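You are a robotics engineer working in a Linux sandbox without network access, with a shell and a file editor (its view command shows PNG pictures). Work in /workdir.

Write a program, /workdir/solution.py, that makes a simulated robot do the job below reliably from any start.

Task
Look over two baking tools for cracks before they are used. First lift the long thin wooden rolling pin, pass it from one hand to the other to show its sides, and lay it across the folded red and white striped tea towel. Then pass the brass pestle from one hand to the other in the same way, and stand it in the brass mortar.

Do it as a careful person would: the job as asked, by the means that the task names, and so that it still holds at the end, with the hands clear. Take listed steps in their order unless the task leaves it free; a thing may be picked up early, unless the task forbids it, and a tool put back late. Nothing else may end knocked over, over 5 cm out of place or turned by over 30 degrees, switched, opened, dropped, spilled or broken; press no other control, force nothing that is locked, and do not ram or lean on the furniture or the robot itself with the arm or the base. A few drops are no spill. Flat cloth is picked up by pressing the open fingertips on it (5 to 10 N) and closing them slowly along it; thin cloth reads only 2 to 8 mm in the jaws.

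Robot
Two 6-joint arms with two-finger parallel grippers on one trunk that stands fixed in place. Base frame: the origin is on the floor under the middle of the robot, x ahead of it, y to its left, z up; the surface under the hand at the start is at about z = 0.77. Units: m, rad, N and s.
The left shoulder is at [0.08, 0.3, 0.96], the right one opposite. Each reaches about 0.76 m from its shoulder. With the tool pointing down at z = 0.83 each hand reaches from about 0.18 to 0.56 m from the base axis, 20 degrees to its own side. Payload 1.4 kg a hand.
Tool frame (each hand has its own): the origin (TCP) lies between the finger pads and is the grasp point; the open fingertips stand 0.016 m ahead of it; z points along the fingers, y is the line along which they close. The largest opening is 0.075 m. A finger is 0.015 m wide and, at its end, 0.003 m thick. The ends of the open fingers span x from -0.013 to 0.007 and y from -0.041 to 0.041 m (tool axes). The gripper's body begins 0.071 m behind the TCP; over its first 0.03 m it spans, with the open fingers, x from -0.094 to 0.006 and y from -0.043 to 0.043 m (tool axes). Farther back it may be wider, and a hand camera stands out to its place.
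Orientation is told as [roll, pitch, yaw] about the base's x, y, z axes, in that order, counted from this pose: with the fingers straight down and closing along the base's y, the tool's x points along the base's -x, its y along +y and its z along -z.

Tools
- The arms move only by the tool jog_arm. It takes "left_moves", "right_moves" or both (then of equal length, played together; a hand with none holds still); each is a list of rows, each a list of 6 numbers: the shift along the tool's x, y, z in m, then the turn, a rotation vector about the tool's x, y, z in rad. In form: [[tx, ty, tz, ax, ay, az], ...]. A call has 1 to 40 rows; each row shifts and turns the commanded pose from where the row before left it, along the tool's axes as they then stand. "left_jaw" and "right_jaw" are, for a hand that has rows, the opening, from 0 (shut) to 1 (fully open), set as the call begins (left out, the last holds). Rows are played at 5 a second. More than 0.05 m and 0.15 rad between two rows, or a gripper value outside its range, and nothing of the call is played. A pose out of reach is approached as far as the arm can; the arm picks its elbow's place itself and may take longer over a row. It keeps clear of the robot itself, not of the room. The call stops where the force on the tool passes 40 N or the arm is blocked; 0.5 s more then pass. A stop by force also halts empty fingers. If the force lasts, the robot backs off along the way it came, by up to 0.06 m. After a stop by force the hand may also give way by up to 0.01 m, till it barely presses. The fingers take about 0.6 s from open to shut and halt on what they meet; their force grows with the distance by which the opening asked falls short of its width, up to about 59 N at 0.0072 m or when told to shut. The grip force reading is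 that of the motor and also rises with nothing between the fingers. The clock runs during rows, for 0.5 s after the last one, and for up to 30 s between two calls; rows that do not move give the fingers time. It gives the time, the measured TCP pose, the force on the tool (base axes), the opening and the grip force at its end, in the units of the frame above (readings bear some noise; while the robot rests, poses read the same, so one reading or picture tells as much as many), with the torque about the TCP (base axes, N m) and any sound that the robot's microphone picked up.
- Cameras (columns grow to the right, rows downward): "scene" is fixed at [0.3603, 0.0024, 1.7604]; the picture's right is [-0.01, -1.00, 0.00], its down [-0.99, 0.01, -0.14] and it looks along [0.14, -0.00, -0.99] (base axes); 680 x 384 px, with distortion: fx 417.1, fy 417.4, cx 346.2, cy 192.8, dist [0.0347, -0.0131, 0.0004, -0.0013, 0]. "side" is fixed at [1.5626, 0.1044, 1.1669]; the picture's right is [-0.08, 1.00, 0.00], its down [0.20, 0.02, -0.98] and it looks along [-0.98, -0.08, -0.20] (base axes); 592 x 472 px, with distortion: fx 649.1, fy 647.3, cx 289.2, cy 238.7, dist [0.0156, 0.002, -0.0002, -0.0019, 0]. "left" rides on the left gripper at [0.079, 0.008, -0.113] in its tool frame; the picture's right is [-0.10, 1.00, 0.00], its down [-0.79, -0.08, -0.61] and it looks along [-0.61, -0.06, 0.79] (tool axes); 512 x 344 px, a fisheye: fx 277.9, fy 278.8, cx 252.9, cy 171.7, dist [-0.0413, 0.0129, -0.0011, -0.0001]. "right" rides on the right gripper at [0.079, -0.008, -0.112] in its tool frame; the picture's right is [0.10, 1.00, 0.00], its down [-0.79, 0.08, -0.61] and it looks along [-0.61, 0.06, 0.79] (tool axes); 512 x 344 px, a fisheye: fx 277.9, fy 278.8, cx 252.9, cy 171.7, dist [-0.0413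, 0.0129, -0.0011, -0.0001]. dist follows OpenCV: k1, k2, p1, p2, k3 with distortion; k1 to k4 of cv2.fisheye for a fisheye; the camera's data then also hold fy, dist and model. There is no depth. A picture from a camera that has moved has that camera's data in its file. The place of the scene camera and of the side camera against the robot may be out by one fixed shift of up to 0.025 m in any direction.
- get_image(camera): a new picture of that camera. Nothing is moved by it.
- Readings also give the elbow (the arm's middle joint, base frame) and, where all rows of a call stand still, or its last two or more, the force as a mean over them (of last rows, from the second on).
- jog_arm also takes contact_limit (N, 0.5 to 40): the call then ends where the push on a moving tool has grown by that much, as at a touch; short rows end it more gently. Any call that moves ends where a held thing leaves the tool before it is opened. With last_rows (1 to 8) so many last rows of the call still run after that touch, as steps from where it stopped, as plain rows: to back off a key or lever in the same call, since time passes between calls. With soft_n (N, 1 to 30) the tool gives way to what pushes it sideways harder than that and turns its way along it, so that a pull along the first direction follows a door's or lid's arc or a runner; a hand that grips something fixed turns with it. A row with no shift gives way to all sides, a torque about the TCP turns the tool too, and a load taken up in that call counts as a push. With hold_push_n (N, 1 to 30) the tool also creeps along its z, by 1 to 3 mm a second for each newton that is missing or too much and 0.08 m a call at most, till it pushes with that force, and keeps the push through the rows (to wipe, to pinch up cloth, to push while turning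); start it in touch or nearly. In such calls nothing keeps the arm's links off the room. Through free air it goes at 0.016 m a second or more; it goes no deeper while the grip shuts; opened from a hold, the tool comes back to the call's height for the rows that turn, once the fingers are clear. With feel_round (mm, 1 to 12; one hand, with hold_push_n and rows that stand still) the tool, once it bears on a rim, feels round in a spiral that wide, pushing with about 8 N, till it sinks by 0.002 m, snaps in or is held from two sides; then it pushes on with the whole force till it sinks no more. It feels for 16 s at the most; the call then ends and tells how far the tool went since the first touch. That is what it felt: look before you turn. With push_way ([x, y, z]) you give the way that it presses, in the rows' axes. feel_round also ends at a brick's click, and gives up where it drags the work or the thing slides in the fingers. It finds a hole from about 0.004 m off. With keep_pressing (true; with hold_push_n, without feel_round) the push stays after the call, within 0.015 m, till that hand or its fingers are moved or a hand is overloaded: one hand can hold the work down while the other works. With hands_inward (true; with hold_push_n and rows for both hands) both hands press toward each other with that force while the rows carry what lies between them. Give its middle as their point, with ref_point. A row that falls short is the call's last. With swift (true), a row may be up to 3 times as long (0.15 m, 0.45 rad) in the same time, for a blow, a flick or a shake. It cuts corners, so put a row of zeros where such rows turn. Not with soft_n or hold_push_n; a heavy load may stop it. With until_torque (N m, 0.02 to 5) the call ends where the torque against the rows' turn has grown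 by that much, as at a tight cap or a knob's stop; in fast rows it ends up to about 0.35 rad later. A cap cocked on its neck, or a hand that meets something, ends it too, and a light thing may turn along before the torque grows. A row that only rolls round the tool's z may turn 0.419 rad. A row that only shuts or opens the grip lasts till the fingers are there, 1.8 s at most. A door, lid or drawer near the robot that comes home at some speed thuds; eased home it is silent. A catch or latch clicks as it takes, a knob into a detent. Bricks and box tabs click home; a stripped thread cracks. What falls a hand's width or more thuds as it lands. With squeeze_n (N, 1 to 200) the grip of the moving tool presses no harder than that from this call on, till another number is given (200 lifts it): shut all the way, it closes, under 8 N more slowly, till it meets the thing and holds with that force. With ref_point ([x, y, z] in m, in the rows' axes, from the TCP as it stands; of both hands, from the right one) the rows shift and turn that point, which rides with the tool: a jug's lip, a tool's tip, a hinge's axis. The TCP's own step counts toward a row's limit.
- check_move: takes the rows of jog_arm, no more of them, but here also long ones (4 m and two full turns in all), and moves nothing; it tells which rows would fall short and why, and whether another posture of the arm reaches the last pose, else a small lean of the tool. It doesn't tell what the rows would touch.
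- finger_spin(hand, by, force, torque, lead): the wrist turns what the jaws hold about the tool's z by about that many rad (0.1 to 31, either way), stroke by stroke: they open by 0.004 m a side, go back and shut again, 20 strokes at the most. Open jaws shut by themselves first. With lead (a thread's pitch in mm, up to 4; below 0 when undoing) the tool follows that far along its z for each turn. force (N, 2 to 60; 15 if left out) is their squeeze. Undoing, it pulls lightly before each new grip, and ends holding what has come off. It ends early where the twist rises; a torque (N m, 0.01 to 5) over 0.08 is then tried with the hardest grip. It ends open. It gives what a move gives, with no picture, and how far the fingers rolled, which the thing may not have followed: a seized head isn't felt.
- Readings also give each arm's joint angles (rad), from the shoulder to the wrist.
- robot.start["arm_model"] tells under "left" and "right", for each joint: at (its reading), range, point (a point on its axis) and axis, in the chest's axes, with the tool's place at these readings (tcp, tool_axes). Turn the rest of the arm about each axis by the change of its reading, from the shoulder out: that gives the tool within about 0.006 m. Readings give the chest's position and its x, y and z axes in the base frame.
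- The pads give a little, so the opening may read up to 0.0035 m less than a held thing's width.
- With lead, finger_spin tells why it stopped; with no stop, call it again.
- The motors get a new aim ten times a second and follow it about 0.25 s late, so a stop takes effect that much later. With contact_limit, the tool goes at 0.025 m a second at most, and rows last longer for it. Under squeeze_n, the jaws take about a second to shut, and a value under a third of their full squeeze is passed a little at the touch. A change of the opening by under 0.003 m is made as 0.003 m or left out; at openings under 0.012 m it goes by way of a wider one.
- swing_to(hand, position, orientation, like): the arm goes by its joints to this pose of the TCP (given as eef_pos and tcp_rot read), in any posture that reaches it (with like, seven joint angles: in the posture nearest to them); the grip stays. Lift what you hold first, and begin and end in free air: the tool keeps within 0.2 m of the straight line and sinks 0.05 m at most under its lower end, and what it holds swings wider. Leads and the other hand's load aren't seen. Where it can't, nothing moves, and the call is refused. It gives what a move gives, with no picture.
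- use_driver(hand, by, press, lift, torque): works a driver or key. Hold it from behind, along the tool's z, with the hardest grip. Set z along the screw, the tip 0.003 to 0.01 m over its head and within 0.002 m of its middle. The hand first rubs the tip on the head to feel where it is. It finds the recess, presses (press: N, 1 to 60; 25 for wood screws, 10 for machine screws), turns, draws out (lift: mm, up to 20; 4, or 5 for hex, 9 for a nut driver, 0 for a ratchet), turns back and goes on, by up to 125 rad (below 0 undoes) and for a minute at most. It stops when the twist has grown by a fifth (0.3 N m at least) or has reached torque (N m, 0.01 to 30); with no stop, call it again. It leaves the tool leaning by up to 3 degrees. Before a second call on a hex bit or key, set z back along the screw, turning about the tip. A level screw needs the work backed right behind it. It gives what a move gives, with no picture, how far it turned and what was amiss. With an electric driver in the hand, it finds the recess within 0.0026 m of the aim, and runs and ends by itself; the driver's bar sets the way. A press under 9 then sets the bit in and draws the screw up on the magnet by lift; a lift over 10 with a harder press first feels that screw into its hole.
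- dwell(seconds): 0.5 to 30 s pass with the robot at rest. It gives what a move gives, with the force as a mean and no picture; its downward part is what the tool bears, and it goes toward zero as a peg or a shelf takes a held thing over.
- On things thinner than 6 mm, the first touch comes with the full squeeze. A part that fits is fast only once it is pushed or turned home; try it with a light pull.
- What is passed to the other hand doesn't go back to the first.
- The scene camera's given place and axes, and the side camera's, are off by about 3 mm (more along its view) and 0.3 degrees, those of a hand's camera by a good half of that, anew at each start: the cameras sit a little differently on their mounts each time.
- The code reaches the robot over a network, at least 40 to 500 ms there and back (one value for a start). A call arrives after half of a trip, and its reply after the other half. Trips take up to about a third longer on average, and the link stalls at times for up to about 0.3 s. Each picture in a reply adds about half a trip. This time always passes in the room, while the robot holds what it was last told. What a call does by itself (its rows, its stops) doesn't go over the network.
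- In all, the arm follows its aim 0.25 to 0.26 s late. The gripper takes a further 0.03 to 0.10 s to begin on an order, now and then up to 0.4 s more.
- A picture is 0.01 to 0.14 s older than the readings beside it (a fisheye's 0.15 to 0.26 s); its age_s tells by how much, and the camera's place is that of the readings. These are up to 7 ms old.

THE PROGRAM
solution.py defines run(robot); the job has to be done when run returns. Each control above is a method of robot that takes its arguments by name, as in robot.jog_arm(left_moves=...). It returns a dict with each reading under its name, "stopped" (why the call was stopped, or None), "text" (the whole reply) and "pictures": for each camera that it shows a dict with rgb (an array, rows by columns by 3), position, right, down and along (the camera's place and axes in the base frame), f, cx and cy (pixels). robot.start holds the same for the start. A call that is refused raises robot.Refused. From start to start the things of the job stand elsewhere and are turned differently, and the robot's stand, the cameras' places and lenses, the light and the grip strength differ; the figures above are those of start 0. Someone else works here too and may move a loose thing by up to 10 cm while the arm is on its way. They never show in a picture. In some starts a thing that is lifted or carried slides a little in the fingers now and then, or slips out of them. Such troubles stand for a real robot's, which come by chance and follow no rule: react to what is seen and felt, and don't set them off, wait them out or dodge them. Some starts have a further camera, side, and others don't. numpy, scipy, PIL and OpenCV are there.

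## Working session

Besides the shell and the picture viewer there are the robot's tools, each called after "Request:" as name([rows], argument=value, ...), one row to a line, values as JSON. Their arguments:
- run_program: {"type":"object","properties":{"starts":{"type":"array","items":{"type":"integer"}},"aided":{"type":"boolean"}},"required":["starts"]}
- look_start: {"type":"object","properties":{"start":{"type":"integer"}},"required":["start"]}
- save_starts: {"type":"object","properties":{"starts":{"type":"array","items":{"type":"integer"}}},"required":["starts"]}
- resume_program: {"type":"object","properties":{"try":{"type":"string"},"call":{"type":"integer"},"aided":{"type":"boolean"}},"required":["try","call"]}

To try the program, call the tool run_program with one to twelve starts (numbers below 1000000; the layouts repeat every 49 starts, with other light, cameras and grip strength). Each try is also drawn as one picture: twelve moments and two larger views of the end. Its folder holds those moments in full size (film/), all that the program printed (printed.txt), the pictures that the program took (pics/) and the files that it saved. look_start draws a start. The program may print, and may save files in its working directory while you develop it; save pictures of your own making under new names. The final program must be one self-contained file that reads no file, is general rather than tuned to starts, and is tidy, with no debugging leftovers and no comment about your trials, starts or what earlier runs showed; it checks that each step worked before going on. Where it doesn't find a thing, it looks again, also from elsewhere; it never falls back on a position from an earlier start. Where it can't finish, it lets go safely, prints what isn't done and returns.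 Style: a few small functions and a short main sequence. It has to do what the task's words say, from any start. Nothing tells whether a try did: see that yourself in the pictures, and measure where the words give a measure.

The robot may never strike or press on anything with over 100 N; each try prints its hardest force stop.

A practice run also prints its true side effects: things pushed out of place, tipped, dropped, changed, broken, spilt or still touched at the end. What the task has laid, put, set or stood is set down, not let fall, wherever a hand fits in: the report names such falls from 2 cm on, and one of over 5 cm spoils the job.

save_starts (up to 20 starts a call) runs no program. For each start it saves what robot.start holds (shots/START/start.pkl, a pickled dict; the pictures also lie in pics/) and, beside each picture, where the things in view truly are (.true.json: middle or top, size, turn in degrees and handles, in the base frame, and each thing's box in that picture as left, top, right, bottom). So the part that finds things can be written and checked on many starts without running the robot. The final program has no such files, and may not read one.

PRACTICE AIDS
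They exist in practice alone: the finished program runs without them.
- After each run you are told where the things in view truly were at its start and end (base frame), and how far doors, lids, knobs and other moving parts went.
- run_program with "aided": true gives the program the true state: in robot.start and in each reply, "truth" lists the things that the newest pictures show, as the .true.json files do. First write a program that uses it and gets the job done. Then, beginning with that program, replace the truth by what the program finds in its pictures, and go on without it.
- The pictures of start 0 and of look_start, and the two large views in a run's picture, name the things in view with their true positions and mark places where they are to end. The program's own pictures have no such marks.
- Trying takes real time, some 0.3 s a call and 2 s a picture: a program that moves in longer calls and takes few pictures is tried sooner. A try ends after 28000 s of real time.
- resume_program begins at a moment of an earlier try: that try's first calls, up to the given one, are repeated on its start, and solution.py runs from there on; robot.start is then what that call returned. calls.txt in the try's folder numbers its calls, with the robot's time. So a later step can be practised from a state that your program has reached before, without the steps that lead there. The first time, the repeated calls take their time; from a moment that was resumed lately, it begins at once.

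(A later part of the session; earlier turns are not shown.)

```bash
        cost += (travel_cost(giver, giving) + travel_cost(taker, taking) + ((z - 0.9) / 0.04) ** 2
                 + 5 * ramp(over[0], 0.15, 0.0) + 3 * ramp(over[1], 0.12, 0.0) + 2 * np.cos(giver_roll - taker_roll) ** 4)
        return cost, giving, taking

    cost, giving, taking = cheapest(trial, [(0.35, 0.65), (-0.2, 0.2), (0.88, 1.05), (-4, 4), (-0.6, 1.2),
                                            (-2.2, 2.2), (-2.2, 2.2)], 4000, 6)
    if cost > BLOCKED:
        raise Trouble(f"the hands cannot meet at the {shape.name}")
    return giving, taking


def plan_watch(table, arm, point, along):
    """Joints from which the hand camera sees a point between the fingers, best along a given line."""
    gaze = unit(UP - 0.5 * AHEAD)

    def trial(distance, heading, slope):
        look = unit(level(heading) - slope[:, None] * UP)
        axes = frame(look, -UP) @ frame(gaze, AHEAD).T
        joints = arm.reach(point - distance[:, None] * look - axes @ CAMERA, axes)
        return (3 * strain(table, arm, joints, JAWS, None, arm.other.body()) + travel_cost(arm, joints)
                + ((distance - 0.3) / 0.05) ** 2 + ((slope - 0.55) / 0.3) ** 2 - 4 * abs(level(heading) @ along)), joints

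    cost, joints = cheapest(trial, [(0.25, 0.5), (-2, 2), (0.3, 1.2)], 600)
    return joints if cost < BLOCKED else arm.joints


# Stations, leans and ways of the grips with which a rod is first lifted, and last set down.
LIFTING_GRIPS = {PIN: [(-0.09, 0.09), (-0.2, 0.6), (-1, 1)], PESTLE: [(-0.032, 0.002), (-0.3, 1.0), (-1, 1)]}
PUTTING_GRIPS = {PIN: [(0.085, 0.14), (-0.1, 0.55), (-1, 1)], PESTLE: [(0.04, 0.054), (-0.8, 0.15), (1, 1)]}


E
cat > src/e_act.py <<'E'
# ---------------------------------------------------------------- moving and looking

PARKED = np.array([0.45, -0.05, 1.85, 0.95, 0.35, -0.85])
GIVE = np.array([0.0, 0.0125, 0.0125, 0.04, 0.04, 0.04])
FRICTION = np.array([0.004, 0.006, 0.008, 0.004, 0.004, 0.004])


class Work:
    """The robot, with what is known of its arms and the table."""

    def __init__(self, robot):
        self.robot, self.table = robot, Table()
        self.arms = left, right = Arm("left", robot.start), Arm("right", robot.start)
        left.other, right.other = right, left
        self.lattice = find_lattice(View(robot.start["pictures"]["scene"]))

    def jog(self, arm, aims, speed=1.0, **options):
        """Play a path of commanded joints, and note what has become of the load."""
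        aims = np.vstack([arm.aim, np.clip(aims, LIMITS[0] + 0.005, LIMITS[1] - 0.005)])
        aims = resample(aims, np.arange(len(aims)), 20 * len(aims))
        places, axes = arm.as_read(aims)
        effort = np.r_[0, np.maximum(length(np.diff(places, axis=0)) / 0.04, length(twist(back(axes[:-1]) @ axes[1:])) / 0.12)]
        places, axes = arm.as_read(resample(aims, effort.cumsum(), int(effort.sum() / speed) + 2))
        rows = np.c_[apply(back(axes[:-1]), np.diff(places, axis=0)), twist(back(axes[:-1]) @ axes[1:])].tolist() + [[0.0] * 6]
        arm.aim = aims[-1]
        for first in range(0, len(rows), 40):
            reply = self.robot.jog_arm(**{arm.hand + "_moves": rows[first:first + 40]}, **options)
            for each in self.arms:
                each.read(reply)
                if each.load and each.gap < 0.008 or each.load and f"({each.hand} hand): the held thing left" in reply["text"]:
                    name, each.load, each.aim = each.load[0].name, None, each.joints
                    raise Trouble(f"the {name} slipped out of the {each.hand} hand")
            if reply["stopped"] or "as far as the arm can" in reply["text"]:
                arm.aim = arm.joints
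            if reply["stopped"]:
                raise Trouble(reply["stopped"])

    def follow(self, arm, path, speed=1.0, **options):
        """Follow a joint path, aiming ahead by the joints' friction and the sag under the load."""
        lead = FRICTION * np.tanh(np.gradient(path, axis=0) * len(path) / 0.03)
        if arm.load:
            shape, grip = arm.load
            middle, axis = carried(grip, arm.tool(path[:, None] + 1e-3 * np.r_[np.zeros((1, 6)), np.eye(6)]))
            height = (middle + shape.balance * axis)[..., 2]
            lead += GIVE * shape.weight * (height[:, 1:] - height[:, :1]) / 1e-3
        self.jog(arm, (path + lead)[1:], speed * (0.75 if arm.load else 1), **options)

    def travel(self, arm, goal, **options):
        if abs(goal - arm.joints).max() > 0.03 or options:
            self.follow(arm, plan_route(self.table, arm, goal), **options)

    def slide(self, arm, goal, tolerance=0.004, speed=0.5):
        """Take the tool straight to where the joints `goal` have it, and make up what it lags."""
        (start, begin), (end, finish) = arm.tool(), arm.tool(goal)
        t = np.linspace(0, 1, 9)[:, None]
        path = arm.reach(start + t * (end - start), spin(t * twist(finish @ begin.T)) @ begin)
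        self.follow(arm, np.where(np.isfinite(path), path, arm.joints + t * (goal - arm.joints)), speed)
        for _ in range(3):
            place, axes = arm.tool()
            if length(place - end) < tolerance and length(twist(axes @ finish.T)) < 4 * tolerance:
                break
            self.jog(arm, [arm.aim + goal - arm.joints], speed)

    def jaws(self, arm, gap):
        self.jog(arm, [arm.aim], **{arm.hand + "_jaw": gap / JAWS})
        self.jog(arm, [arm.aim])

    def withdraw(self, arm, distance=0.09):
        self.slide(arm, plan_way(self.table, arm, arm.joints, arm.gap, arm.load, distance), 0.015)

    def view(self, camera):
        """A picture from its true place, with the arms masked; a hand's also corrects its arm."""
        view = View(self.robot.get_image(camera=camera)["pictures"][camera])
        for arm in self.arms:
            if arm.hand == camera:
                (read, read_axes), (place, axes) = arm.as_read(arm.joints), arm.tool()
                view.carry(read, place - read, axes @ read_axes.T)
                fix = self.lattice and register(view, self.lattice, place, max(0.06 / (1 + len(arm.fixes)), 0.015))
                if fix:
                    view.carry(place, *fix)
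                    arm.learn(place + fix[0], fix[1] @ axes)
        view.hidden |= view.covered(np.vstack([arm.balls(arm.joints, arm.gap) for arm in self.arms]) + [0, 0, 0, 0.003])
        return view

    def look(self, *arms):
        return [self.view(camera) for camera in [arm.hand for arm in arms] + ["scene"]][::-1]

    def find(self, views, shapes):
        """Find these things anew; returns those that are not to be seen."""
        poses = self.table.poses
        for shape in shapes:
            poses.pop(shape, None)
        for shape in shapes:
            pose = find_towel(views) if shape is TOWEL else find_resting(shape, views, poses)
            if shape is PESTLE and MORTAR in poses and pose is None:
                pose = find_standing(views, poses)
            if pose is not None:
                poses[shape] = pose
        return [shape for shape in shapes if shape not in poses]

    def survey(self):
        """Park the arms and find everything that is not held, if need be from further places."""
        for arm in self.arms:
            self.travel(arm, PARKED * [arm.side, 1, 1, 1, arm.side, arm.side], **({} if arm.load else {arm.hand + "_jaw": 1.0}))
        self.lattice = self.lattice or find_lattice(self.view("scene"))
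        if not self.lattice:
            raise Trouble("the tablecloth is not to be seen")
        held = [arm.load[0] for arm in self.arms if arm.load]
        views = self.look(*self.arms)
        missing = self.find(views, [shape for shape in (TOWEL, MORTAR, PIN, PESTLE) if shape not in held])
        self.table.chart(views, self.lattice)
        for arm, ahead in zip(2 * self.arms, (0.65, 0.65, 0.45, 0.45)):
            if missing and not arm.load:
                self.travel(arm, plan_watch(self.table, arm, np.array([ahead, 0.1 * arm.side, TABLE]), AHEAD))
                missing = self.find(self.look(arm), missing)
        return missing


def resample(path, marks, count):
    return vector(*[np.interp(np.linspace(0, marks[-1], count), marks, column) for column in path.T])


# ---------------------------------------------------------------- the steps

def approach(work, arm, plan, look, distance=0.09):
    """Wait short of the planned joints and look, until the plan holds; returns its joints."""
    for turn in range(5):
        cost, goal = plan()[:2]
        if cost > BLOCKED:
            raise Trouble(f"the place is out of the {arm.hand} hand's reach")
        short = plan_way(work.table, arm, goal, arm.gap if arm.load else OPENING, arm.load, distance)
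        work.travel(arm, short, **({} if arm.load or turn else {arm.hand + "_jaw": OPENING / JAWS}))
        if turn and length(arm.tool(goal)[0] - arm.tool(planned)[0]) < 0.03:
            work.slide(arm, short, 0.008)
            return goal
        planned = goal
        look()
    raise Trouble("the things keep moving")


def clasp(work, arm, shape, pose):
    work.jaws(arm, 0.0)
    if not 0.012 < arm.gap < 0.034:
        work.jaws(arm, OPENING)
        work.withdraw(arm)
        raise Trouble(f"the {arm.hand} hand missed the {shape.name}")
    middle, axis = in_hand(pose, arm.tool())
    arm.load = shape, (middle * [1, 0, 1], unit(axis * [1, 0, 1]))


def check_grip(work, arm, views):
    """See how the rod really lies in the fingers."""
    shape, grip = arm.load
    pose, match = fit(shape, carried(grip, arm.tool()), [0.015, 0.002, 0.015, 0.02, 0.15, 0.02], views, work.table.poses, arm.tool()[1])
    if match > 0.6:
        arm.load = shape, in_hand(pose, arm.tool())


def check_place(work, shape, views):
    """See that a resting thing is still where it was, else find it anew."""
    poses = work.table.poses
    pose, match = (None, 0) if shape is TOWEL else fit(shape, poses[shape], RESTING, views, poses)
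    if match > 0.7 and length(pose[0] - poses[shape][0]) < 0.015:
        poses[shape] = pose
    elif work.find(views, [shape]):
        raise Trouble(f"the {shape.name} is no longer to be seen")


def lift(work, arm, shape, grips):
    goal = approach(work, arm, lambda: plan_take(work.table, arm, shape, *grips), lambda: check_place(work, shape, work.look(arm)))
    work.slide(arm, goal, 0.0025)
    clasp(work, arm, shape, work.table.poses[shape])
    del work.table.poses[shape]
    work.withdraw(arm, 0.11)


def hand_over(work, giver):
    table, taker, (shape, (middle, axis)) = work.table, giver.other, giver.load
    if shape is PIN and middle @ axis < 0:
        giver.load = shape, (middle, -axis)
    grip = plan_goal(table, taker, shape)[2]
    giving, taking = plan_meeting(table, giver, grip)
    work.travel(giver, giving)
    toward = taker.tool(taking)[1][:, 2]
    for distance in (0.07, 0.07, 0.0):
        place, axes = holding(grip, carried(giver.load[1], giver.tool()), toward)
        goal = taker.reach(place - distance * axes[:, 2], axes)
        if strain(table, taker, goal[None], OPENING, None, giver.body())[0] > BLOCKED:
            raise Trouble(f"the {taker.hand} hand cannot get at the {shape.name}")
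        if taker.gap > OPENING + 0.005 or abs(goal - taker.joints).max() > 0.6:
            work.travel(taker, goal, **{taker.hand + "_jaw": OPENING / JAWS})
            check_grip(work, giver, work.look(giver, taker))
        else:
            work.slide(taker, goal, 0.006 if distance else 0.003)
    clasp(work, taker, shape, carried(giver.load[1], giver.tool()))
    giver.load = None
    work.jaws(giver, OPENING)
    work.withdraw(giver, 0.08)


def set_down(work, arm, goal):
    """Lower the load until it stays behind the command, then let go and draw back."""
    place, axes = arm.tool(goal)
    work.slide(arm, np.nan_to_num(arm.reach(place + 0.012 * UP, axes), nan=goal), 0.003)
    lag = 0.0
    for _ in range(8):
        (place, axes), before = arm.tool(), arm.joints
        work.jog(arm, [arm.aim + np.nan_to_num(arm.reach(place - 0.006 * UP, axes) - before)], 0.1)
        lag += arm.tool()[0][2] - place[2] + 0.006
        if lag > 0.008 and place[2] < arm.tool(goal)[0][2] + 0.008:
            break
    shape, grip = arm.load
    work.table.poses[shape], arm.load = carried(grip, arm.tool()), None
    work.jaws(arm, OPENING)
    work.withdraw(arm)


def put(work, arm):
    shape = arm.load[0]
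    target = TOWEL if shape is PIN else MORTAR

    def look():
        point = (work.table.poses[target][0] + carried(arm.load[1], arm.tool())[0]) / 2
        work.travel(arm.other, plan_watch(work.table, arm.other, point, arm.tool()[1][:, 1]), **{arm.other.hand + "_jaw": 1.0})
        views = work.look(arm, arm.other)
        check_grip(work, arm, views)
        check_place(work, target, views)

    work.travel(arm.other, PARKED * [arm.other.side, 1, 1, 1, arm.other.side, arm.other.side])
    set_down(work, arm, approach(work, arm, lambda: plan_goal(work.table, arm, shape, arm.load[1]), look))


def in_place(table, shape):
    middle, axis = table.poses[shape]
    if shape is PESTLE:
        return axis[2] > 0.6
    return on_towel(middle, table.poses[TOWEL], 0.035)


def handle(work, shape):
    """Lift a tool, pass it over and put it in its place; returns whether that was done."""
    table, receiver = work.table, None
    for attempt in range(6):
        try:
            holder = next((arm for arm in work.arms if arm.load), None)
            if holder is None:
                if receiver:
                    holder, grips = receiver, (LIFTING_GRIPS if shape is PIN else PUTTING_GRIPS)[shape]
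                else:
                    grips = LIFTING_GRIPS[shape]
                    holder = min(work.arms, key=lambda arm: plan_take(table, arm, shape, *grips)[0] + plan_goal(table, arm.other, shape)[0])
                lift(work, holder, shape, grips)
            if holder is not receiver:
                hand_over(work, holder)
                receiver = holder.other
            put(work, receiver)
        except Trouble as trouble:
            print(f"{shape.name}: {trouble}")
        work.survey()
        if receiver and shape in table.poses and in_place(table, shape):
            return True
    return False


def run(robot):
    work = Work(robot)
    work.survey()
    for shape in (PIN, PESTLE):
        print(shape.name, handle(work, shape))
E
cat > tools/build.py <<'E'
import sys
src=''.join(open('/workdir/src/'+f).read() for f in ('a_head.py','b_kin.py','c_see.py','d_plan.py','e_act.py'))
open('/workdir/tools/sol.py','w').write(src)
if len(sys.argv)>1: open('/workdir/solution.py','w').write(src+(open('/workdir/tools/devtail.py').read() if sys.argv[1]=='dev' else ''))
E
python tools/build.py; export OMP_NUM_THREADS=1; cd tools; python - <<'E'
from sol import *
from lib import load
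from dev2 import ori
np.set_printoptions(precision=3,suppress=True)
for h in ('left','right'):
    a=Arm(h,load(0)); print(a.joints,a.reach(np.array([0.30,0.40*a.side,0.97]),ori(-30*a.side,25)))
E
```

```text
[-0.005  0.468  1.627  1.04   0.004  0.003] [ 0.495 -0.179  2.024  1.057  0.368  0.973]
[ 0.005  0.468  1.628  1.044  0.007 -0.005] [-0.495 -0.179  2.024  1.057 -0.368 -0.973]
```

```bash
cd /workdir && ls -la . src tools runs && wc -l src/*.py && cat src/a_head.py src/b_kin.py
```

```text
.:
total 40
drwxr-xr-x  9 agent agent 4096 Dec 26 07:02 .
drwxr-xr-x 22 root  root  4096 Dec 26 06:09 ..
drwxr-xr-x  2 agent agent 4096 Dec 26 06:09 pics
drwxr-xr-x  9 agent agent 4096 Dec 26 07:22 runs
drwxr-xr-x 62 agent agent 4096 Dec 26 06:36 shots
-rw-r--r--  1 agent agent 2759 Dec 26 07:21 solution.py
drwxr-xr-x  2 agent agent 4096 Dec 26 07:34 src
drwxr-xr-x  3 agent agent 4096 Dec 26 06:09 start0
drwxr-xr-x  3 agent agent 4096 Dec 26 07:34 tools
drwxr-xr-x  2 agent agent 4096 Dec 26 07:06 view

runs:
total 36
drwxr-xr-x 9 agent agent 4096 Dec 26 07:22 .
drwxr-xr-x 9 agent agent 4096 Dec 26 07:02 ..
drwxr-xr-x 4 agent agent 4096 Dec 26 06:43 004_start0
drwxr-xr-x 4 agent agent 4096 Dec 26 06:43 004_start17
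drwxr-xr-x 4 agent agent 4096 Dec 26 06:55 005_start17
drwxr-xr-x 4 agent agent 4096 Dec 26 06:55 005_start35
drwxr-xr-x 4 agent agent 4096 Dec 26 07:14 006_start17
drwxr-xr-x 4 agent agent 4096 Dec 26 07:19 007_start13
drwxr-xr-x 4 agent agent 4096 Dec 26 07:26 008_start17

src:
total 72
drwxr-xr-x 2 agent agent  4096 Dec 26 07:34 .
drwxr-xr-x 9 agent agent  4096 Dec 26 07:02 ..
-rw-r--r-- 1 agent agent  4603 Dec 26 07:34 a_head.py
-rw-r--r-- 1 agent agent  4708 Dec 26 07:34 b_kin.py
-rw-r--r-- 1 agent agent 15401 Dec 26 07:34 c_see.py
-rw-r--r-- 1 agent agent 12405 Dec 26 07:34 d_plan.py
-rw-r--r-- 1 agent agent 12686 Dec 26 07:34 e_act.py

tools:
total 148
drwxr-xr-x 3 agent agent  4096 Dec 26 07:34 .
drwxr-xr-x 9 agent agent  4096 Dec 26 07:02 ..
drwxr-xr-x 2 agent agent  4096 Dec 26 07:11 __pycache__
-rw-r--r-- 1 agent agent   305 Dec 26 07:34 build.py
-rw-r--r-- 1 agent agent  1895 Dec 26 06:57 carve.py
-rw-r--r-- 1 agent agent   823 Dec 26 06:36 crop.py
-rw-r--r-- 1 agent agent  2411 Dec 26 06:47 dev2.py
-rw-r--r-- 1 agent agent  3684 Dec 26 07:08 dev3.py
-rw-r--r-- 1 agent agent  1984 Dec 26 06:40 devlib.py
-rw-r--r-- 1 agent agent   980 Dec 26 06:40 e1.py
-rw-r--r-- 1 agent agent   930 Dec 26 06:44 err.py
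-rw-r--r-- 1 agent agent  2169 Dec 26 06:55 err2.py
-rw-r--r-- 1 agent agent  1527 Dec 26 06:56 err3.py
-rw-r--r-- 1 agent agent  1588 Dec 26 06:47 kin.py
-rw-r--r-- 1 agent agent  5783 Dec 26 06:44 lib.py
-rw-r--r-- 1 agent agent   594 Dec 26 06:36 mont.py
-rw-r--r-- 1 agent agent   907 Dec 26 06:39 ortho.py
-rw-r--r-- 1 agent agent   628 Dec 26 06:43 pm.py
-rw-r--r-- 1 agent agent 49803 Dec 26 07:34 sol.py
-rw-r--r-- 1 agent agent   674 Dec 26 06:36 summ.py
-rw-r--r-- 1 agent agent   860 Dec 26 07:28 t_c.py
-rw-r--r-- 1 agent agent  1432 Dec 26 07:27 t_clut.py
-rw-r--r-- 1 agent agent  1035 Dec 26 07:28 t_p.py
-rw-r--r-- 1 agent agent  1250 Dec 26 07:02 t_see.py
  141 src/a_head.py
   91 src/b_kin.py
  301 src/c_see.py
  235 src/d_plan.py
  269 src/e_act.py
 1037 total
"""Look over a rolling pin and a pestle: pass each from hand to hand, then lay the pin across
the tea towel and stand the pestle in the mortar.

All places are reckoned in the frame of the overhead camera. The dots of the tablecloth tie the
hand cameras, and through them the arms, to that frame. The pose of a thing is (middle, axis),
that of a tool (place, axes); a grip is the pose of a thing in the tool's frame.
"""
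from dataclasses import dataclass

import cv2
import numpy as np
from scipy.ndimage import distance_transform_edt, median as labelled_median
from scipy.optimize import least_squares
from scipy.spatial import cKDTree
from scipy.spatial.transform import Rotation

TABLE, CLUTTER_TOP = 0.77, 0.86
AHEAD, LEFT, UP = np.eye(3)


@dataclass(eq=False)
class Shape:
    """Half widths r at the stations s along a thing's axis, counted from its middle; the height
    of its middle when it rests, and the station of its centre of mass."""
    name: str
    colour: str
    s: list
    r: list
    height: float
    balance: float = 0.0
    weight: float = 0.0


PIN = Shape("rolling pin", "wood", [-0.21, 0.21], [0.011, 0.011], 0.011, weight=1.1)
PESTLE = Shape("pestle", "brass", [-0.081, -0.075, -0.059, -0.033, 0.057, 0.074, 0.081],
               [0.008, 0.016, 0.0145, 0.0085, 0.01, 0.012, 0.005], 0.014, -0.013, 4.0)
MORTAR = Shape("mortar", "brass", [-0.0385, -0.022, 0.015, 0.0385], [0.042, 0.036, 0.04, 0.049], 0.0385)
TOWEL = Shape("tea towel", "red", [-0.08, 0.08], [0.08, 0.08], 0.0085)
TOWEL_TOP, MORTAR_FLOOR = TABLE + 2 * TOWEL.height, TABLE + 0.017


class Trouble(Exception):
    """A step did not work out."""


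# ---------------------------------------------------------------- geometry

def length(v):
    return np.sqrt(np.einsum("...i,...i->...", v, v))


def unit(v):
    return v / (length(v)[..., None] + 1e-12)


def vector(*parts):
    return np.stack(np.broadcast_arrays(*parts), -1)


def level(heading):
    return vector(np.cos(heading), np.sin(heading), 0.0)


def ramp(value, low, high):
    return np.clip((value - low) / (high - low), 0, 1)


def spin(turn):
    return Rotation.from_rotvec(turn).as_matrix()


def twist(R):
    return Rotation.from_matrix(R).as_rotvec()


def back(R):
    return np.swapaxes(R, -1, -2)


def apply(R, v):
    return np.einsum("...ij,...j->...i", R, v)


def about(axis, angle):
    """Rotation matrices about a coordinate axis."""
    R, i, j = np.zeros(np.shape(angle) + (3, 3)), (axis + 1) % 3, (axis + 2) % 3
    R[..., axis, axis] = 1
    R[..., i, i] = R[..., j, j] = np.cos(angle)
    R[..., j, i], R[..., i, j] = np.sin(angle), -np.sin(angle)
    return R


def frame(axis, toward):
    across = unit(np.cross(axis, toward))
    return np.stack(np.broadcast_arrays(axis, across, np.cross(axis, across)), -1)


def grip_at(station, lean, way, depth):
    """The grip at `station` of a rod, `depth` ahead of the grasp point, with the fingers leaning
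    along it. The sign of `way` tells which of its ends lies on the camera's side."""
    axis = np.sign(way)[..., None] * vector(-np.cos(lean), 0.0, np.sin(lean))
    return depth * UP - station[..., None] * axis, axis


def holding(grip, pose, toward):
    """The tool that holds a thing at `pose`, its fingers pointing as near `toward` as can be."""
    axes = frame(pose[1], toward) @ back(frame(grip[1], UP))
    return pose[0] - apply(axes, grip[0]), axes


def carried(grip, tool):
    return tool[0] + apply(tool[1], grip[0]), apply(tool[1], grip[1])


def in_hand(pose, tool):
    return apply(back(tool[1]), pose[0] - tool[0]), apply(back(tool[1]), pose[1])


def outside(*excess):
    """Signed distance to a box, from the excess over its size along each of its axes."""
    return np.sqrt(sum(np.maximum(e, 0) ** 2 for e in excess)) + np.minimum(np.maximum.reduce(excess), 0)


def apart(balls, others):
    """The gap between each ball (x, y, z, radius) and the nearest of the others."""
    a, b = balls[..., :3], others[..., :3]
    square = length(a)[..., None] ** 2 + length(b)[..., None, :] ** 2 - 2 * a @ back(b)
    return (np.sqrt(abs(square)) - others[..., None, :, 3]).min(-1) - balls[..., 3]


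def placed(balls, place, axes):
    centres = place[..., None, :] + balls[:, :3] @ back(axes)
    return vector(*np.moveaxis(centres, -1, 0), balls[:, 3])


def rod_balls(shape, pose):
    stations = np.linspace(shape.s[0] + 0.009, shape.s[-1] - 0.009, int(shape.s[-1] / 0.009))
    centres = pose[0][..., None, :] + stations[:, None] * pose[1][..., None, :]
    return vector(*np.moveaxis(centres, -1, 0), np.interp(stations, shape.s, shape.r))


# ---------------------------------------------------------------- the arms

LIMITS = np.array([[-2.5, -1.535, 0.36, -1.535, -1.535, -2.059], [2.5, 2.059, 3.054, 1.535, 1.535, 2.059]])
JOINT_AXES = (2, 1, 1, 1, 0, 2)
LINKS = np.array([[20, 0, 0], [0, 0, 264], [-60, 0, 245], [0, 0, 74], [0, 0, 0], [44, 0, 166.4]]) / 1000
CAMERA, JAWS = np.array([0.079, 0, -0.113]), 0.075

# Balls (x, y, z, radius in mm) that cover a finger, with y counted from its pad, and the links.
FINGER = np.array([[0, 2, 10, 6], [-3, 5, -2, 9], [-17, 5, -8, 9], [-3, 9, -18, 11], [-30, 9, -22, 11],
                   [-5, 12, -38, 13], [-45, 12, -38, 13], [-7, 12, -60, 14], [-40, 12, -60, 14],
                   [-64, 12, -50, 13], [-85, 12, -64, 14]]) / 1000
COVER = {1: [[0, 0, z, 50] for z in (0, -66, -132, -198)],
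         2: [[0, 0, z, 46] for z in (0, -61, -122, -184)],
         3: [[0, 0, 0, 42], [-60, 0, 0, 42]],
         5: [[x, y, -88, 22] for x in (-14, -46, -78) for y in (-24, 24)]
         + [[-44, 0, -125, 42], [15, 0, -124, 10], [45, 0, -124, 10], [85, 0, -120, 22]]}


class Arm:
    """An arm and what it holds. Its joints read with offsets and its root is shifted; this error
    is learnt from the hand camera."""

    def __init__(self, hand, reply):
        self.hand, self.side = hand, 1 if hand == "left" else -1
        self.root = np.array([0.06, 0.3 * self.side, 0.96])
        self.error, self.fixes = np.zeros(9), []
        self.load = self.other = None
        self.read(reply)
        self.aim = self.joints

    def read(self, reply):
        q, sign = reply[self.hand + "_joint angles"], -self.side
        self.joints = np.array([sign * q[0], q[1], q[3], q[4], sign * (q[5] - np.pi / 2), sign * q[6]])
        self.gap = reply[self.hand + "_finger_gap"]

    def chain(self, joints, error):
        """The far end and the axes of each link."""
        place, axes, frames = self.root + error[6:], np.eye(3), []
        for axis, link, angle in zip(JOINT_AXES, LINKS, np.moveaxis(joints + error[:6], -1, 0)):
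            axes = axes @ about(axis, angle)
            place = place + axes @ link
            frames.append((place, axes))
        return frames

    def tool(self, joints=None):
        return self.chain(self.joints if joints is None else joints, self.error)[-1]

    def as_read(self, joints):
        return self.chain(joints, np.zeros(9))[-1]

    def reach(self, place, axes):
        """Joint readings for tool poses; NaN where the arm is too short."""
        x, y, z = np.moveaxis(place - axes @ LINKS[5] - self.root - self.error[6:], -1, 0)
        yaw = np.arctan2(y, x)
        hand = about(2, -yaw) @ axes
        pitch = np.arctan2(hand[..., 0, 2], hand[..., 2, 2]) % (2 * np.pi)
        out = np.hypot(x, y) - LINKS[0, 0] - LINKS[3, 2] * np.sin(pitch)
        up = z - LINKS[3, 2] * np.cos(pitch)
        upper, fore = length(LINKS[1:3])
        with np.errstate(invalid="ignore"):
            bend = np.arccos((out ** 2 + up ** 2 - upper ** 2 - fore ** 2) / (2 * upper * fore))
        shoulder = np.arctan2(out, up) - np.arctan2(fore * np.sin(bend), upper + fore * np.cos(bend))
        elbow = bend - np.arctan2(LINKS[2, 0], LINKS[2, 2])
        swivel, roll = -np.arcsin(hand[..., 1, 2].clip(-1, 1)), np.arctan2(hand[..., 1, 0], hand[..., 1, 1])
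        return vector(yaw, shoulder, elbow, pitch - shoulder - elbow, swivel, roll) - self.error[:6]

    def balls(self, joints, gap):
        """Balls that cover the links and, last, the fingers."""
        frames, finger = self.chain(joints, self.error), FINGER + [0, gap / 2, 0, 0]
        parts = [placed(np.array(balls) / 1000, *frames[link]) for link, balls in COVER.items()]
        return np.concatenate(parts + [placed(finger * [1, sign, 1, 1], *frames[5]) for sign in (1, -1)], -2)

    def body(self):
        """Balls that cover the arm and its load as they are now."""
        load = [rod_balls(self.load[0], carried(self.load[1], self.tool()))] if self.load else []
        return np.concatenate([self.balls(self.joints, self.gap)] + load)

    def learn(self, place, axes):
        """Take in a true pose of the tool at the present joints; the newest counts most."""
        self.fixes.append((self.joints, place, axes))
        joints, places, turns = map(np.array, zip(*self.fixes))
        weights = np.r_[np.full(len(joints) - 1, 0.3), 1][:, None]

        def misses(error):
            p, R = self.chain(joints, error)[-1]
            return np.r_[(weights * np.c_[(p - places) / 0.001, twist(R @ back(turns)) / 0.004]).ravel(),
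                         error / [0.03, 0.03, 0.03, 0.05, 0.05, 0.05, 0.02, 0.02, 0.012]]

        self.error = least_squares(misses, self.error, x_scale=0.01).x
```

```bash
cd /workdir && cat src/c_see.py
```

```text
# ---------------------------------------------------------------- pictures

CELL = 0.0025
GRID = np.stack(np.meshgrid(np.arange(0.1, 1.05, CELL), np.arange(-0.65, 0.6, CELL), indexing="ij"), -1)


def disc(size):
    return cv2.getStructuringElement(cv2.MORPH_ELLIPSE, (int(size) | 1, int(size) | 1))


def morph(image, operation, size):
    return cv2.morphologyEx(image.astype(np.float32), operation, disc(size))


def blur(image, sigma):
    return cv2.GaussianBlur(image.astype(np.float32), (0, 0), sigma)


class View:
    """A picture with its camera, and its colours as log ratios to the cloth's white."""

    def __init__(self, picture):
        self.place = np.array(picture["position"], float)
        self.axes = np.array([picture["right"], picture["down"], picture["along"]], float).T
        self.focal = np.array([picture["f"], picture.get("fy", picture["f"])])
        self.centre = np.array([picture["cx"], picture["cy"]])
        self.lens = np.r_[picture.get("dist", []), np.zeros(5)][:5]
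        self.fisheye = picture.get("model") == "fisheye"
        rgb = blur(picture["rgb"], 0.6) + 6
        pale = (rgb.min(2) > 0.72 * rgb.max(2)) & (rgb.min(2) > 0.5 * np.percentile(rgb, 90))
        tone = np.log(rgb / np.median(rgb[pale] if pale.any() else rgb.reshape(-1, 3), 0))
        self.red, self.yellow, self.light = tone[..., 0] - tone[..., 1], tone[..., 1] - tone[..., 2], tone[..., 1]
        self.sight = self.unproject(np.indices(rgb.shape[1::-1]).T.astype(float))
        self.hidden = (self.light < -0.7) & (abs(self.red) < 0.2) & (self.yellow < 0.15)

    def bend(self, angle):
        return np.polyval(np.r_[self.lens[3::-1], 1], angle ** 2)

    def project(self, points):
        x, y, z = np.moveaxis((points - self.place) @ self.axes, -1, 0)
        if self.fisheye:
            radius = np.hypot(x, y) + 1e-12
            angle = np.minimum(np.arctan2(radius, z), 1.5)
            return vector(x, y) * (angle * self.bend(angle) / radius)[..., None] * self.focal + self.centre
        k1, k2, p1, p2, k3 = self.lens
        x, y = np.clip([x, y] / np.maximum(z, 1e-3), -1.3, 1.3)
        q = x * x + y * y
        gain = 1 + q * (k1 + q * (k2 + q * k3)) + 2 * (p1 * y + p2 * x)
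        return vector(x * gain + p2 * q, y * gain + p1 * q) * self.focal + self.centre

    def unproject(self, pixels):
        """Rays in the camera's axes."""
        plane = (pixels - self.centre) / self.focal
        if self.fisheye:
            angle = radius = length(plane) + 1e-12
            for _ in range(4):
                angle = radius / self.bend(angle)
            return np.dstack([plane * (np.sin(angle) / radius)[..., None], np.cos(angle)])
        plane = cv2.undistortPoints(plane.reshape(-1, 1, 2), np.eye(3), self.lens).reshape(plane.shape)
        return unit(vector(plane[..., 0], plane[..., 1], 1.0))

    def carry(self, pivot, shift, turn):
        self.place, self.axes = pivot + shift + turn @ (self.place - pivot), turn @ self.axes

    def covered(self, balls):
        """The pixels that look at any of the balls."""
        towards = (balls[:, :3] - self.place) @ self.axes
        clear = length(towards) > balls[:, 3] + 0.03
        tangent = np.sqrt(length(towards[clear]) ** 2 - balls[clear, 3] ** 2)
        return (self.sight.astype(np.float32) @ (towards[clear].T / tangent).astype(np.float32)).max(-1) > 1

    def from_above(self, image, z):
        """The image laid onto GRID at height z; zero where the camera does not see it well."""
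        points = vector(GRID[..., 0], GRID[..., 1], z)
        uv = self.project(points).astype(np.float32)
        steep = length(points - self.place) < 3 * (self.place[2] - z)
        return cv2.remap(image.astype(np.float32), uv[..., 0], uv[..., 1], cv2.INTER_LINEAR) * steep

    def evidence(self, colour, bulk=None):
        """+1 where the colour shows, -1 where it does not, 0 where the view is blocked.
        Glare, and patches of the colour that are wider than `bulk` pixels, tell nothing either."""
        hue = self.red / np.maximum(self.yellow, 0.01)
        wood = ramp(self.yellow, 0.06, 0.2) * ramp(hue, 0.6, 0.75) * ramp(hue, 1.9, 1.4)
        brass = ramp(self.yellow, 0.1, 0.3) * ramp(hue, 0.7, 0.55)
        red = ramp(self.red - np.maximum(self.yellow, 0), 0.35, 0.7)
        match, blocked = {"wood": wood, "brass": brass, "red": red}[colour], self.hidden
        if colour == "brass":
            match, blocked = morph(match, cv2.MORPH_CLOSE, 7 if self.fisheye else 3), blocked | (self.light > 0.35)
        if colour == "red":
            blocked = blocked | (np.maximum(wood, brass) > 0.5)
        blocked = blocked & (match < 0.5)
        if bulk:
            blocked |= morph(match > 0.5, cv2.MORPH_OPEN, bulk) > 0
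        return (2 * match - 1) * ~blocked


def on_table(place, rays):
    """Where rays meet the table, as complex numbers."""
    points = place + rays * ((TABLE - place[..., 2:]) / np.minimum(rays[..., 2:], -0.02))
    return points[..., 0] + 1j * points[..., 1]


# ---------------------------------------------------------------- the tablecloth

def dot_rays(view):
    """Rays to the red dots of the tablecloth."""
    bump = morph(blur(view.red - 0.6 * np.maximum(view.yellow, 0), 0.5), cv2.MORPH_TOPHAT, 41 if view.fisheye else 13)
    count, labels, boxes, _ = cv2.connectedComponentsWithStats((bump > 0.25).astype(np.uint8))
    dots = []
    for label, (x, y, w, h, area) in enumerate(boxes):
        if not 6 <= area <= 1500 or min(x, y, bump.shape[1] - x - w, bump.shape[0] - y - h) == 0:
            continue
        box = np.s_[y:y + h, x:x + w]
        rays, weights = view.sight[box][labels[box] == label] @ view.axes.T, bump[box][labels[box] == label] - 0.2
        points = on_table(view.place, rays)
        narrow, wide = 4 * np.sqrt(abs(np.linalg.eigvalsh(np.cov(points.real, points.imag))))
        if rays[:, 2].max() < -0.12 and narrow > 0.007 and wide < min(0.026, 2.2 * narrow):
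            dots.append(unit(weights @ rays))
    return np.reshape(dots, (-1, 3))


def find_lattice(view):
    """Step and origin (complex numbers) of the square lattice of dots, or None."""
    dots = on_table(view.place, dot_rays(view))
    if len(dots) < 20:
        return None
    points, middle = vector(dots.real, dots.imag), dots.mean()
    gaps, nearest = cKDTree(points).query(points, 5)
    steps, pitch = (dots[nearest[:, 1:]] - dots[:, None]).ravel(), np.median(gaps[:, 1:3])
    step = pitch * np.exp(0.25j * np.angle(np.sum(steps[abs(abs(steps) / pitch - 1) < 0.1] ** 4)))
    cells = (dots[np.argsort(abs(dots - middle))[:25]] - middle) / step
    phase = np.angle(np.exp(2j * np.pi * vector(cells.real, cells.imag)).sum(0)) / (2 * np.pi)
    origin = middle + step * complex(*phase)
    for reach in (0.25, 0.4, 0.8):
        cells = (dots - origin) / step
        good = (abs(cells - np.round(cells)) < 0.1) & (abs(dots - origin) < reach)
        if good.sum() < 6:
            return None
        step, origin = np.polyfit(np.round(cells[good]), dots[good], 1)
    return step, origin


def register(view, lattice, pivot, spread):
    """The shift and the turn about `pivot` that put the view's dots on the lattice, or None.
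    `spread` is the likely size of the turn."""
    step, origin = lattice
    rays = dot_rays(view)
    rays = rays[abs(on_table(view.place, rays) - complex(*view.place[:2])) < 0.6]
    if len(rays) < 8:
        return None

    def cast(x):
        R = spin(x[..., 3:])
        place, turned = (pivot + x[..., :3] + apply(R, view.place - pivot))[..., None, :], rays @ back(R)
        return place, turned, (on_table(place, turned) - origin) / step

    def misses(x, cells):
        place, turned, _ = cast(x)
        nodes = np.round(cells) * step + origin
        return (unit(vector(nodes.real, nodes.imag, TABLE) - place) - turned) * view.focal[0]

    tries = np.random.default_rng(0).normal(size=(8000, 6)) * [0, 0, 0.004, spread, spread, 1.4 * spread]
    cells = cast(tries)[2]
    waves = np.exp(2j * np.pi * np.stack([cells.real, cells.imag])) @ -rays[:, 2]
    best = np.argmax(abs(waves).sum(0))
    slip = complex(*np.angle(waves[:, best])) / (2 * np.pi) * step
    x = tries[best] - [slip.real, slip.imag, 0, 0, 0, 0]
    for _ in range(3):
        cells = cast(x)[2]
        x = least_squares(lambda y: np.r_[misses(y, cells).ravel(), y / spread / np.repeat([0.6, 2], 3)],
                          x, loss="cauchy", f_scale=1.5, x_scale=0.01).x
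    good = length(misses(x, cast(x)[2])) < 1.5
    return (x[:3], spin(x[3:])) if good.sum() >= max(8, 0.6 * len(rays)) and length(x[:3]) < spread else None


def bare_cloth(views, lattice):
    """The cells of GRID in which some view shows the cloth's pattern."""
    cells = (GRID[..., 0] + 1j * GRID[..., 1] - lattice[1]) / lattice[0]
    label = (cells.real % 1 * 24).astype(int) % 24 * 24 + (cells.imag % 1 * 24).astype(int) % 24
    plain = views[0].from_above((abs(views[0].yellow) < 0.1) & ~views[0].hidden, TABLE) > 0.99

    def detail(maps):
        return np.dstack([(layer - blur(layer, 3)).clip(-0.05, 0.05) for layer in maps])

    maps = [[view.from_above(layer, TABLE) for layer in (view.red, 0.4 * view.light)] for view in views]
    pattern = detail([labelled_median(layer[plain], label[plain], np.arange(24 * 24))[label] for layer in maps[0]])
    likeness = [blur((seen * pattern).sum(-1), 3) / np.sqrt(blur(length(seen) ** 2, 3) * blur(length(pattern) ** 2, 3) + 1e-9)
                for seen in map(detail, maps)]
    return np.max(likeness, 0) > 0.6


# ---------------------------------------------------------------- finding things

def depth_inside(shape, middle, axis, place, rays):
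    """How far (m) each ray passes inside the outline of a turned thing."""
    s, r = np.array(shape.s)[:, None], np.array(shape.r)[:, None]
    offset, cos = middle - place, rays @ axis
    sin = np.sqrt(np.maximum(1 - cos ** 2, 1e-6))
    aside = abs(rays @ np.cross(axis, offset)) / sin
    along = (cos * (rays @ offset) - axis @ offset) / sin
    body = np.minimum(np.interp(along / sin, shape.s, shape.r) - aside, s[-1] * sin - abs(along))
    squash = r * np.maximum(abs(cos), 0.02)
    x, y = aside / r, (along - s * sin) / squash
    size = np.hypot(x, y)
    return np.maximum(body, ((1 - size) * size / (np.hypot(x / r, y / squash) + 1e-9)).max(0))


def sighting(view, shape, pose, others):
    """Rays near the thing's expected outline, and whether each shows the thing's colour."""
    distance = max(length(pose[0] - view.place), 0.1)
    width = 2 * max(shape.r) * view.focal[0] / (min(distance, 0.2) if view.fisheye else distance)
    near = view.covered(rod_balls(shape, pose) + [0, 0, 0, 0.03])
    if view.fisheye:
        near[::2] = near[:, ::2] = False
    rays, evidence = view.sight[near] @ view.axes.T, view.evidence(shape.colour, 2.2 * width if shape is PIN else None)[near]
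    keep = evidence != 0
    for other, place in others.items():
        if other is not shape and other.colour == shape.colour:
            keep &= depth_inside(other, *place, view.place, rays) < -0.003
    return view.place, rays[keep], (evidence[keep] + 1) / 2, distance / view.focal[0]


def fit(shape, pose, spread, views, others, axes=np.eye(3)):
    """Fit a thing's outline to the views, from `pose`. `spread` holds the likely shifts along and
    turns about `axes`. Returns the pose and the share of its visible outline that matches."""
    def moved(x):
        return pose[0] + axes @ (x * spread)[:3], spin(axes @ (x * spread)[3:]) @ pose[1]

    x = np.zeros(6)
    for soft in (0.006, 0.003, 0.0):
        seen = [sighting(view, shape, moved(x), others) for view in views]

        def misfit(y):
            trial = moved(y)
            return np.concatenate([0.5 + 0.5 * np.tanh(depth_inside(shape, *trial, place, rays) / max(soft, pixel)) - shows
                                   for place, rays, shows, pixel in seen] + [y])

        x = least_squares(misfit, x, max_nfev=10, ftol=1e-4, xtol=1e-3).x
    shown = np.concatenate([shows[depth_inside(shape, *moved(x), place, rays) > 0] for place, rays, shows, _ in seen])
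    return moved(x), shown.sum() / (len(shown) + 30)


def search(evidence, shape, headings):
    """Best (score, place, heading) for a thing's footprint in a map over GRID."""
    offsets = np.arange(-int(1.5 * shape.s[-1] / CELL) - 4, int(1.5 * shape.s[-1] / CELL) + 5) * CELL
    best = (-np.inf,)
    for heading in headings:
        cells = (offsets[:, None] + 1j * offsets) * np.exp(-1j * heading)
        stencil = abs(cells) < 0.045 if shape is MORTAR else abs(cells.imag) < np.interp(cells.real, shape.s, shape.r, 0, 0)
        score = cv2.filter2D(evidence, -1, stencil.astype(np.float32) / stencil.sum(), borderType=cv2.BORDER_CONSTANT)
        if score.max() > best[0]:
            best = score.max(), GRID[np.unravel_index(score.argmax(), score.shape)], heading
    return best


def find_towel(views):
    total = np.zeros(GRID.shape[:2], np.float32)
    for view in views:
        evidence = view.from_above(view.evidence("red"), TOWEL_TOP)
        stripes = morph(evidence, cv2.MORPH_CLOSE, 0.022 / CELL)
        striped = morph((stripes > 0.5) & (evidence < 0), cv2.MORPH_DILATE, 0.05 / CELL)
        total += np.where(stripes > 0, stripes * striped, stripes)
    score, place, heading = search(total.clip(-1, 1), TOWEL, np.radians(np.arange(0, 90, 5)))
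    return (np.r_[place, TABLE + TOWEL.height], level(heading)) if score > 0.4 else None


def on_towel(point, towel, margin=0.0):
    return abs((point - towel[0]) @ frame(towel[1], UP))[:2].max() < TOWEL.s[-1] - margin


def find_resting(shape, views, others):
    """The pose of the mortar or a lying rod, or None."""
    z, stride = TABLE + shape.height, {PIN: 2, PESTLE: 5, MORTAR: 180}[shape]
    for view in views:
        bulk = None if shape is MORTAR else 0.045 * view.focal[0] / (view.place[2] - z)
        evidence = view.from_above(view.evidence(shape.colour, bulk), z)
        score, place, heading = search(evidence, shape, np.radians(np.arange(0, 180, stride)))
        middle = np.r_[place, z]
        if shape is not MORTAR and TOWEL in others and on_towel(middle, others[TOWEL]):
            middle += (view.place - middle) * (TOWEL_TOP - TABLE) / (view.place[2] - z)
        guesses = {MORTAR: [UP], PIN: [level(heading)], PESTLE: [level(heading), -level(heading)]}[shape]
        pose, match = max((fit(shape, (middle, axis), RESTING, views, others) for axis in guesses), key=lambda f: f[1])
        if score > 0.25 and match > 0.65:
            return pose
    return None


def find_standing(views, others):
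    """The pose of the pestle if it stands in the mortar, upright or leaning on the rim, or None."""
    foot = np.r_[others[MORTAR][0][:2], MORTAR_FLOOR]
    guesses = [(foot + PESTLE.s[-1] * axis, axis) for axis in [UP, *unit(UP + 0.65 * level(np.arange(16) * np.pi / 8))]]
    scores = [sum((2 * shows[depth_inside(PESTLE, *guess, place, rays) > 0] - 1).sum() for place, rays, shows, _ in
                  (sighting(view, PESTLE, guess, others) for view in views)) for guess in guesses]
    pose, match = fit(PESTLE, guesses[np.argmax(scores)], [0.01, 0.01, 0.003, 0.2, 0.2, 0.2], views, others)
    inside = length(pose[0] + PESTLE.s[0] * pose[1] - foot) < 0.035
    return pose if match > 0.55 and inside else None


RESTING = np.array([0.02, 0.02, 0.001, 0.004, 0.004, 0.2])
```

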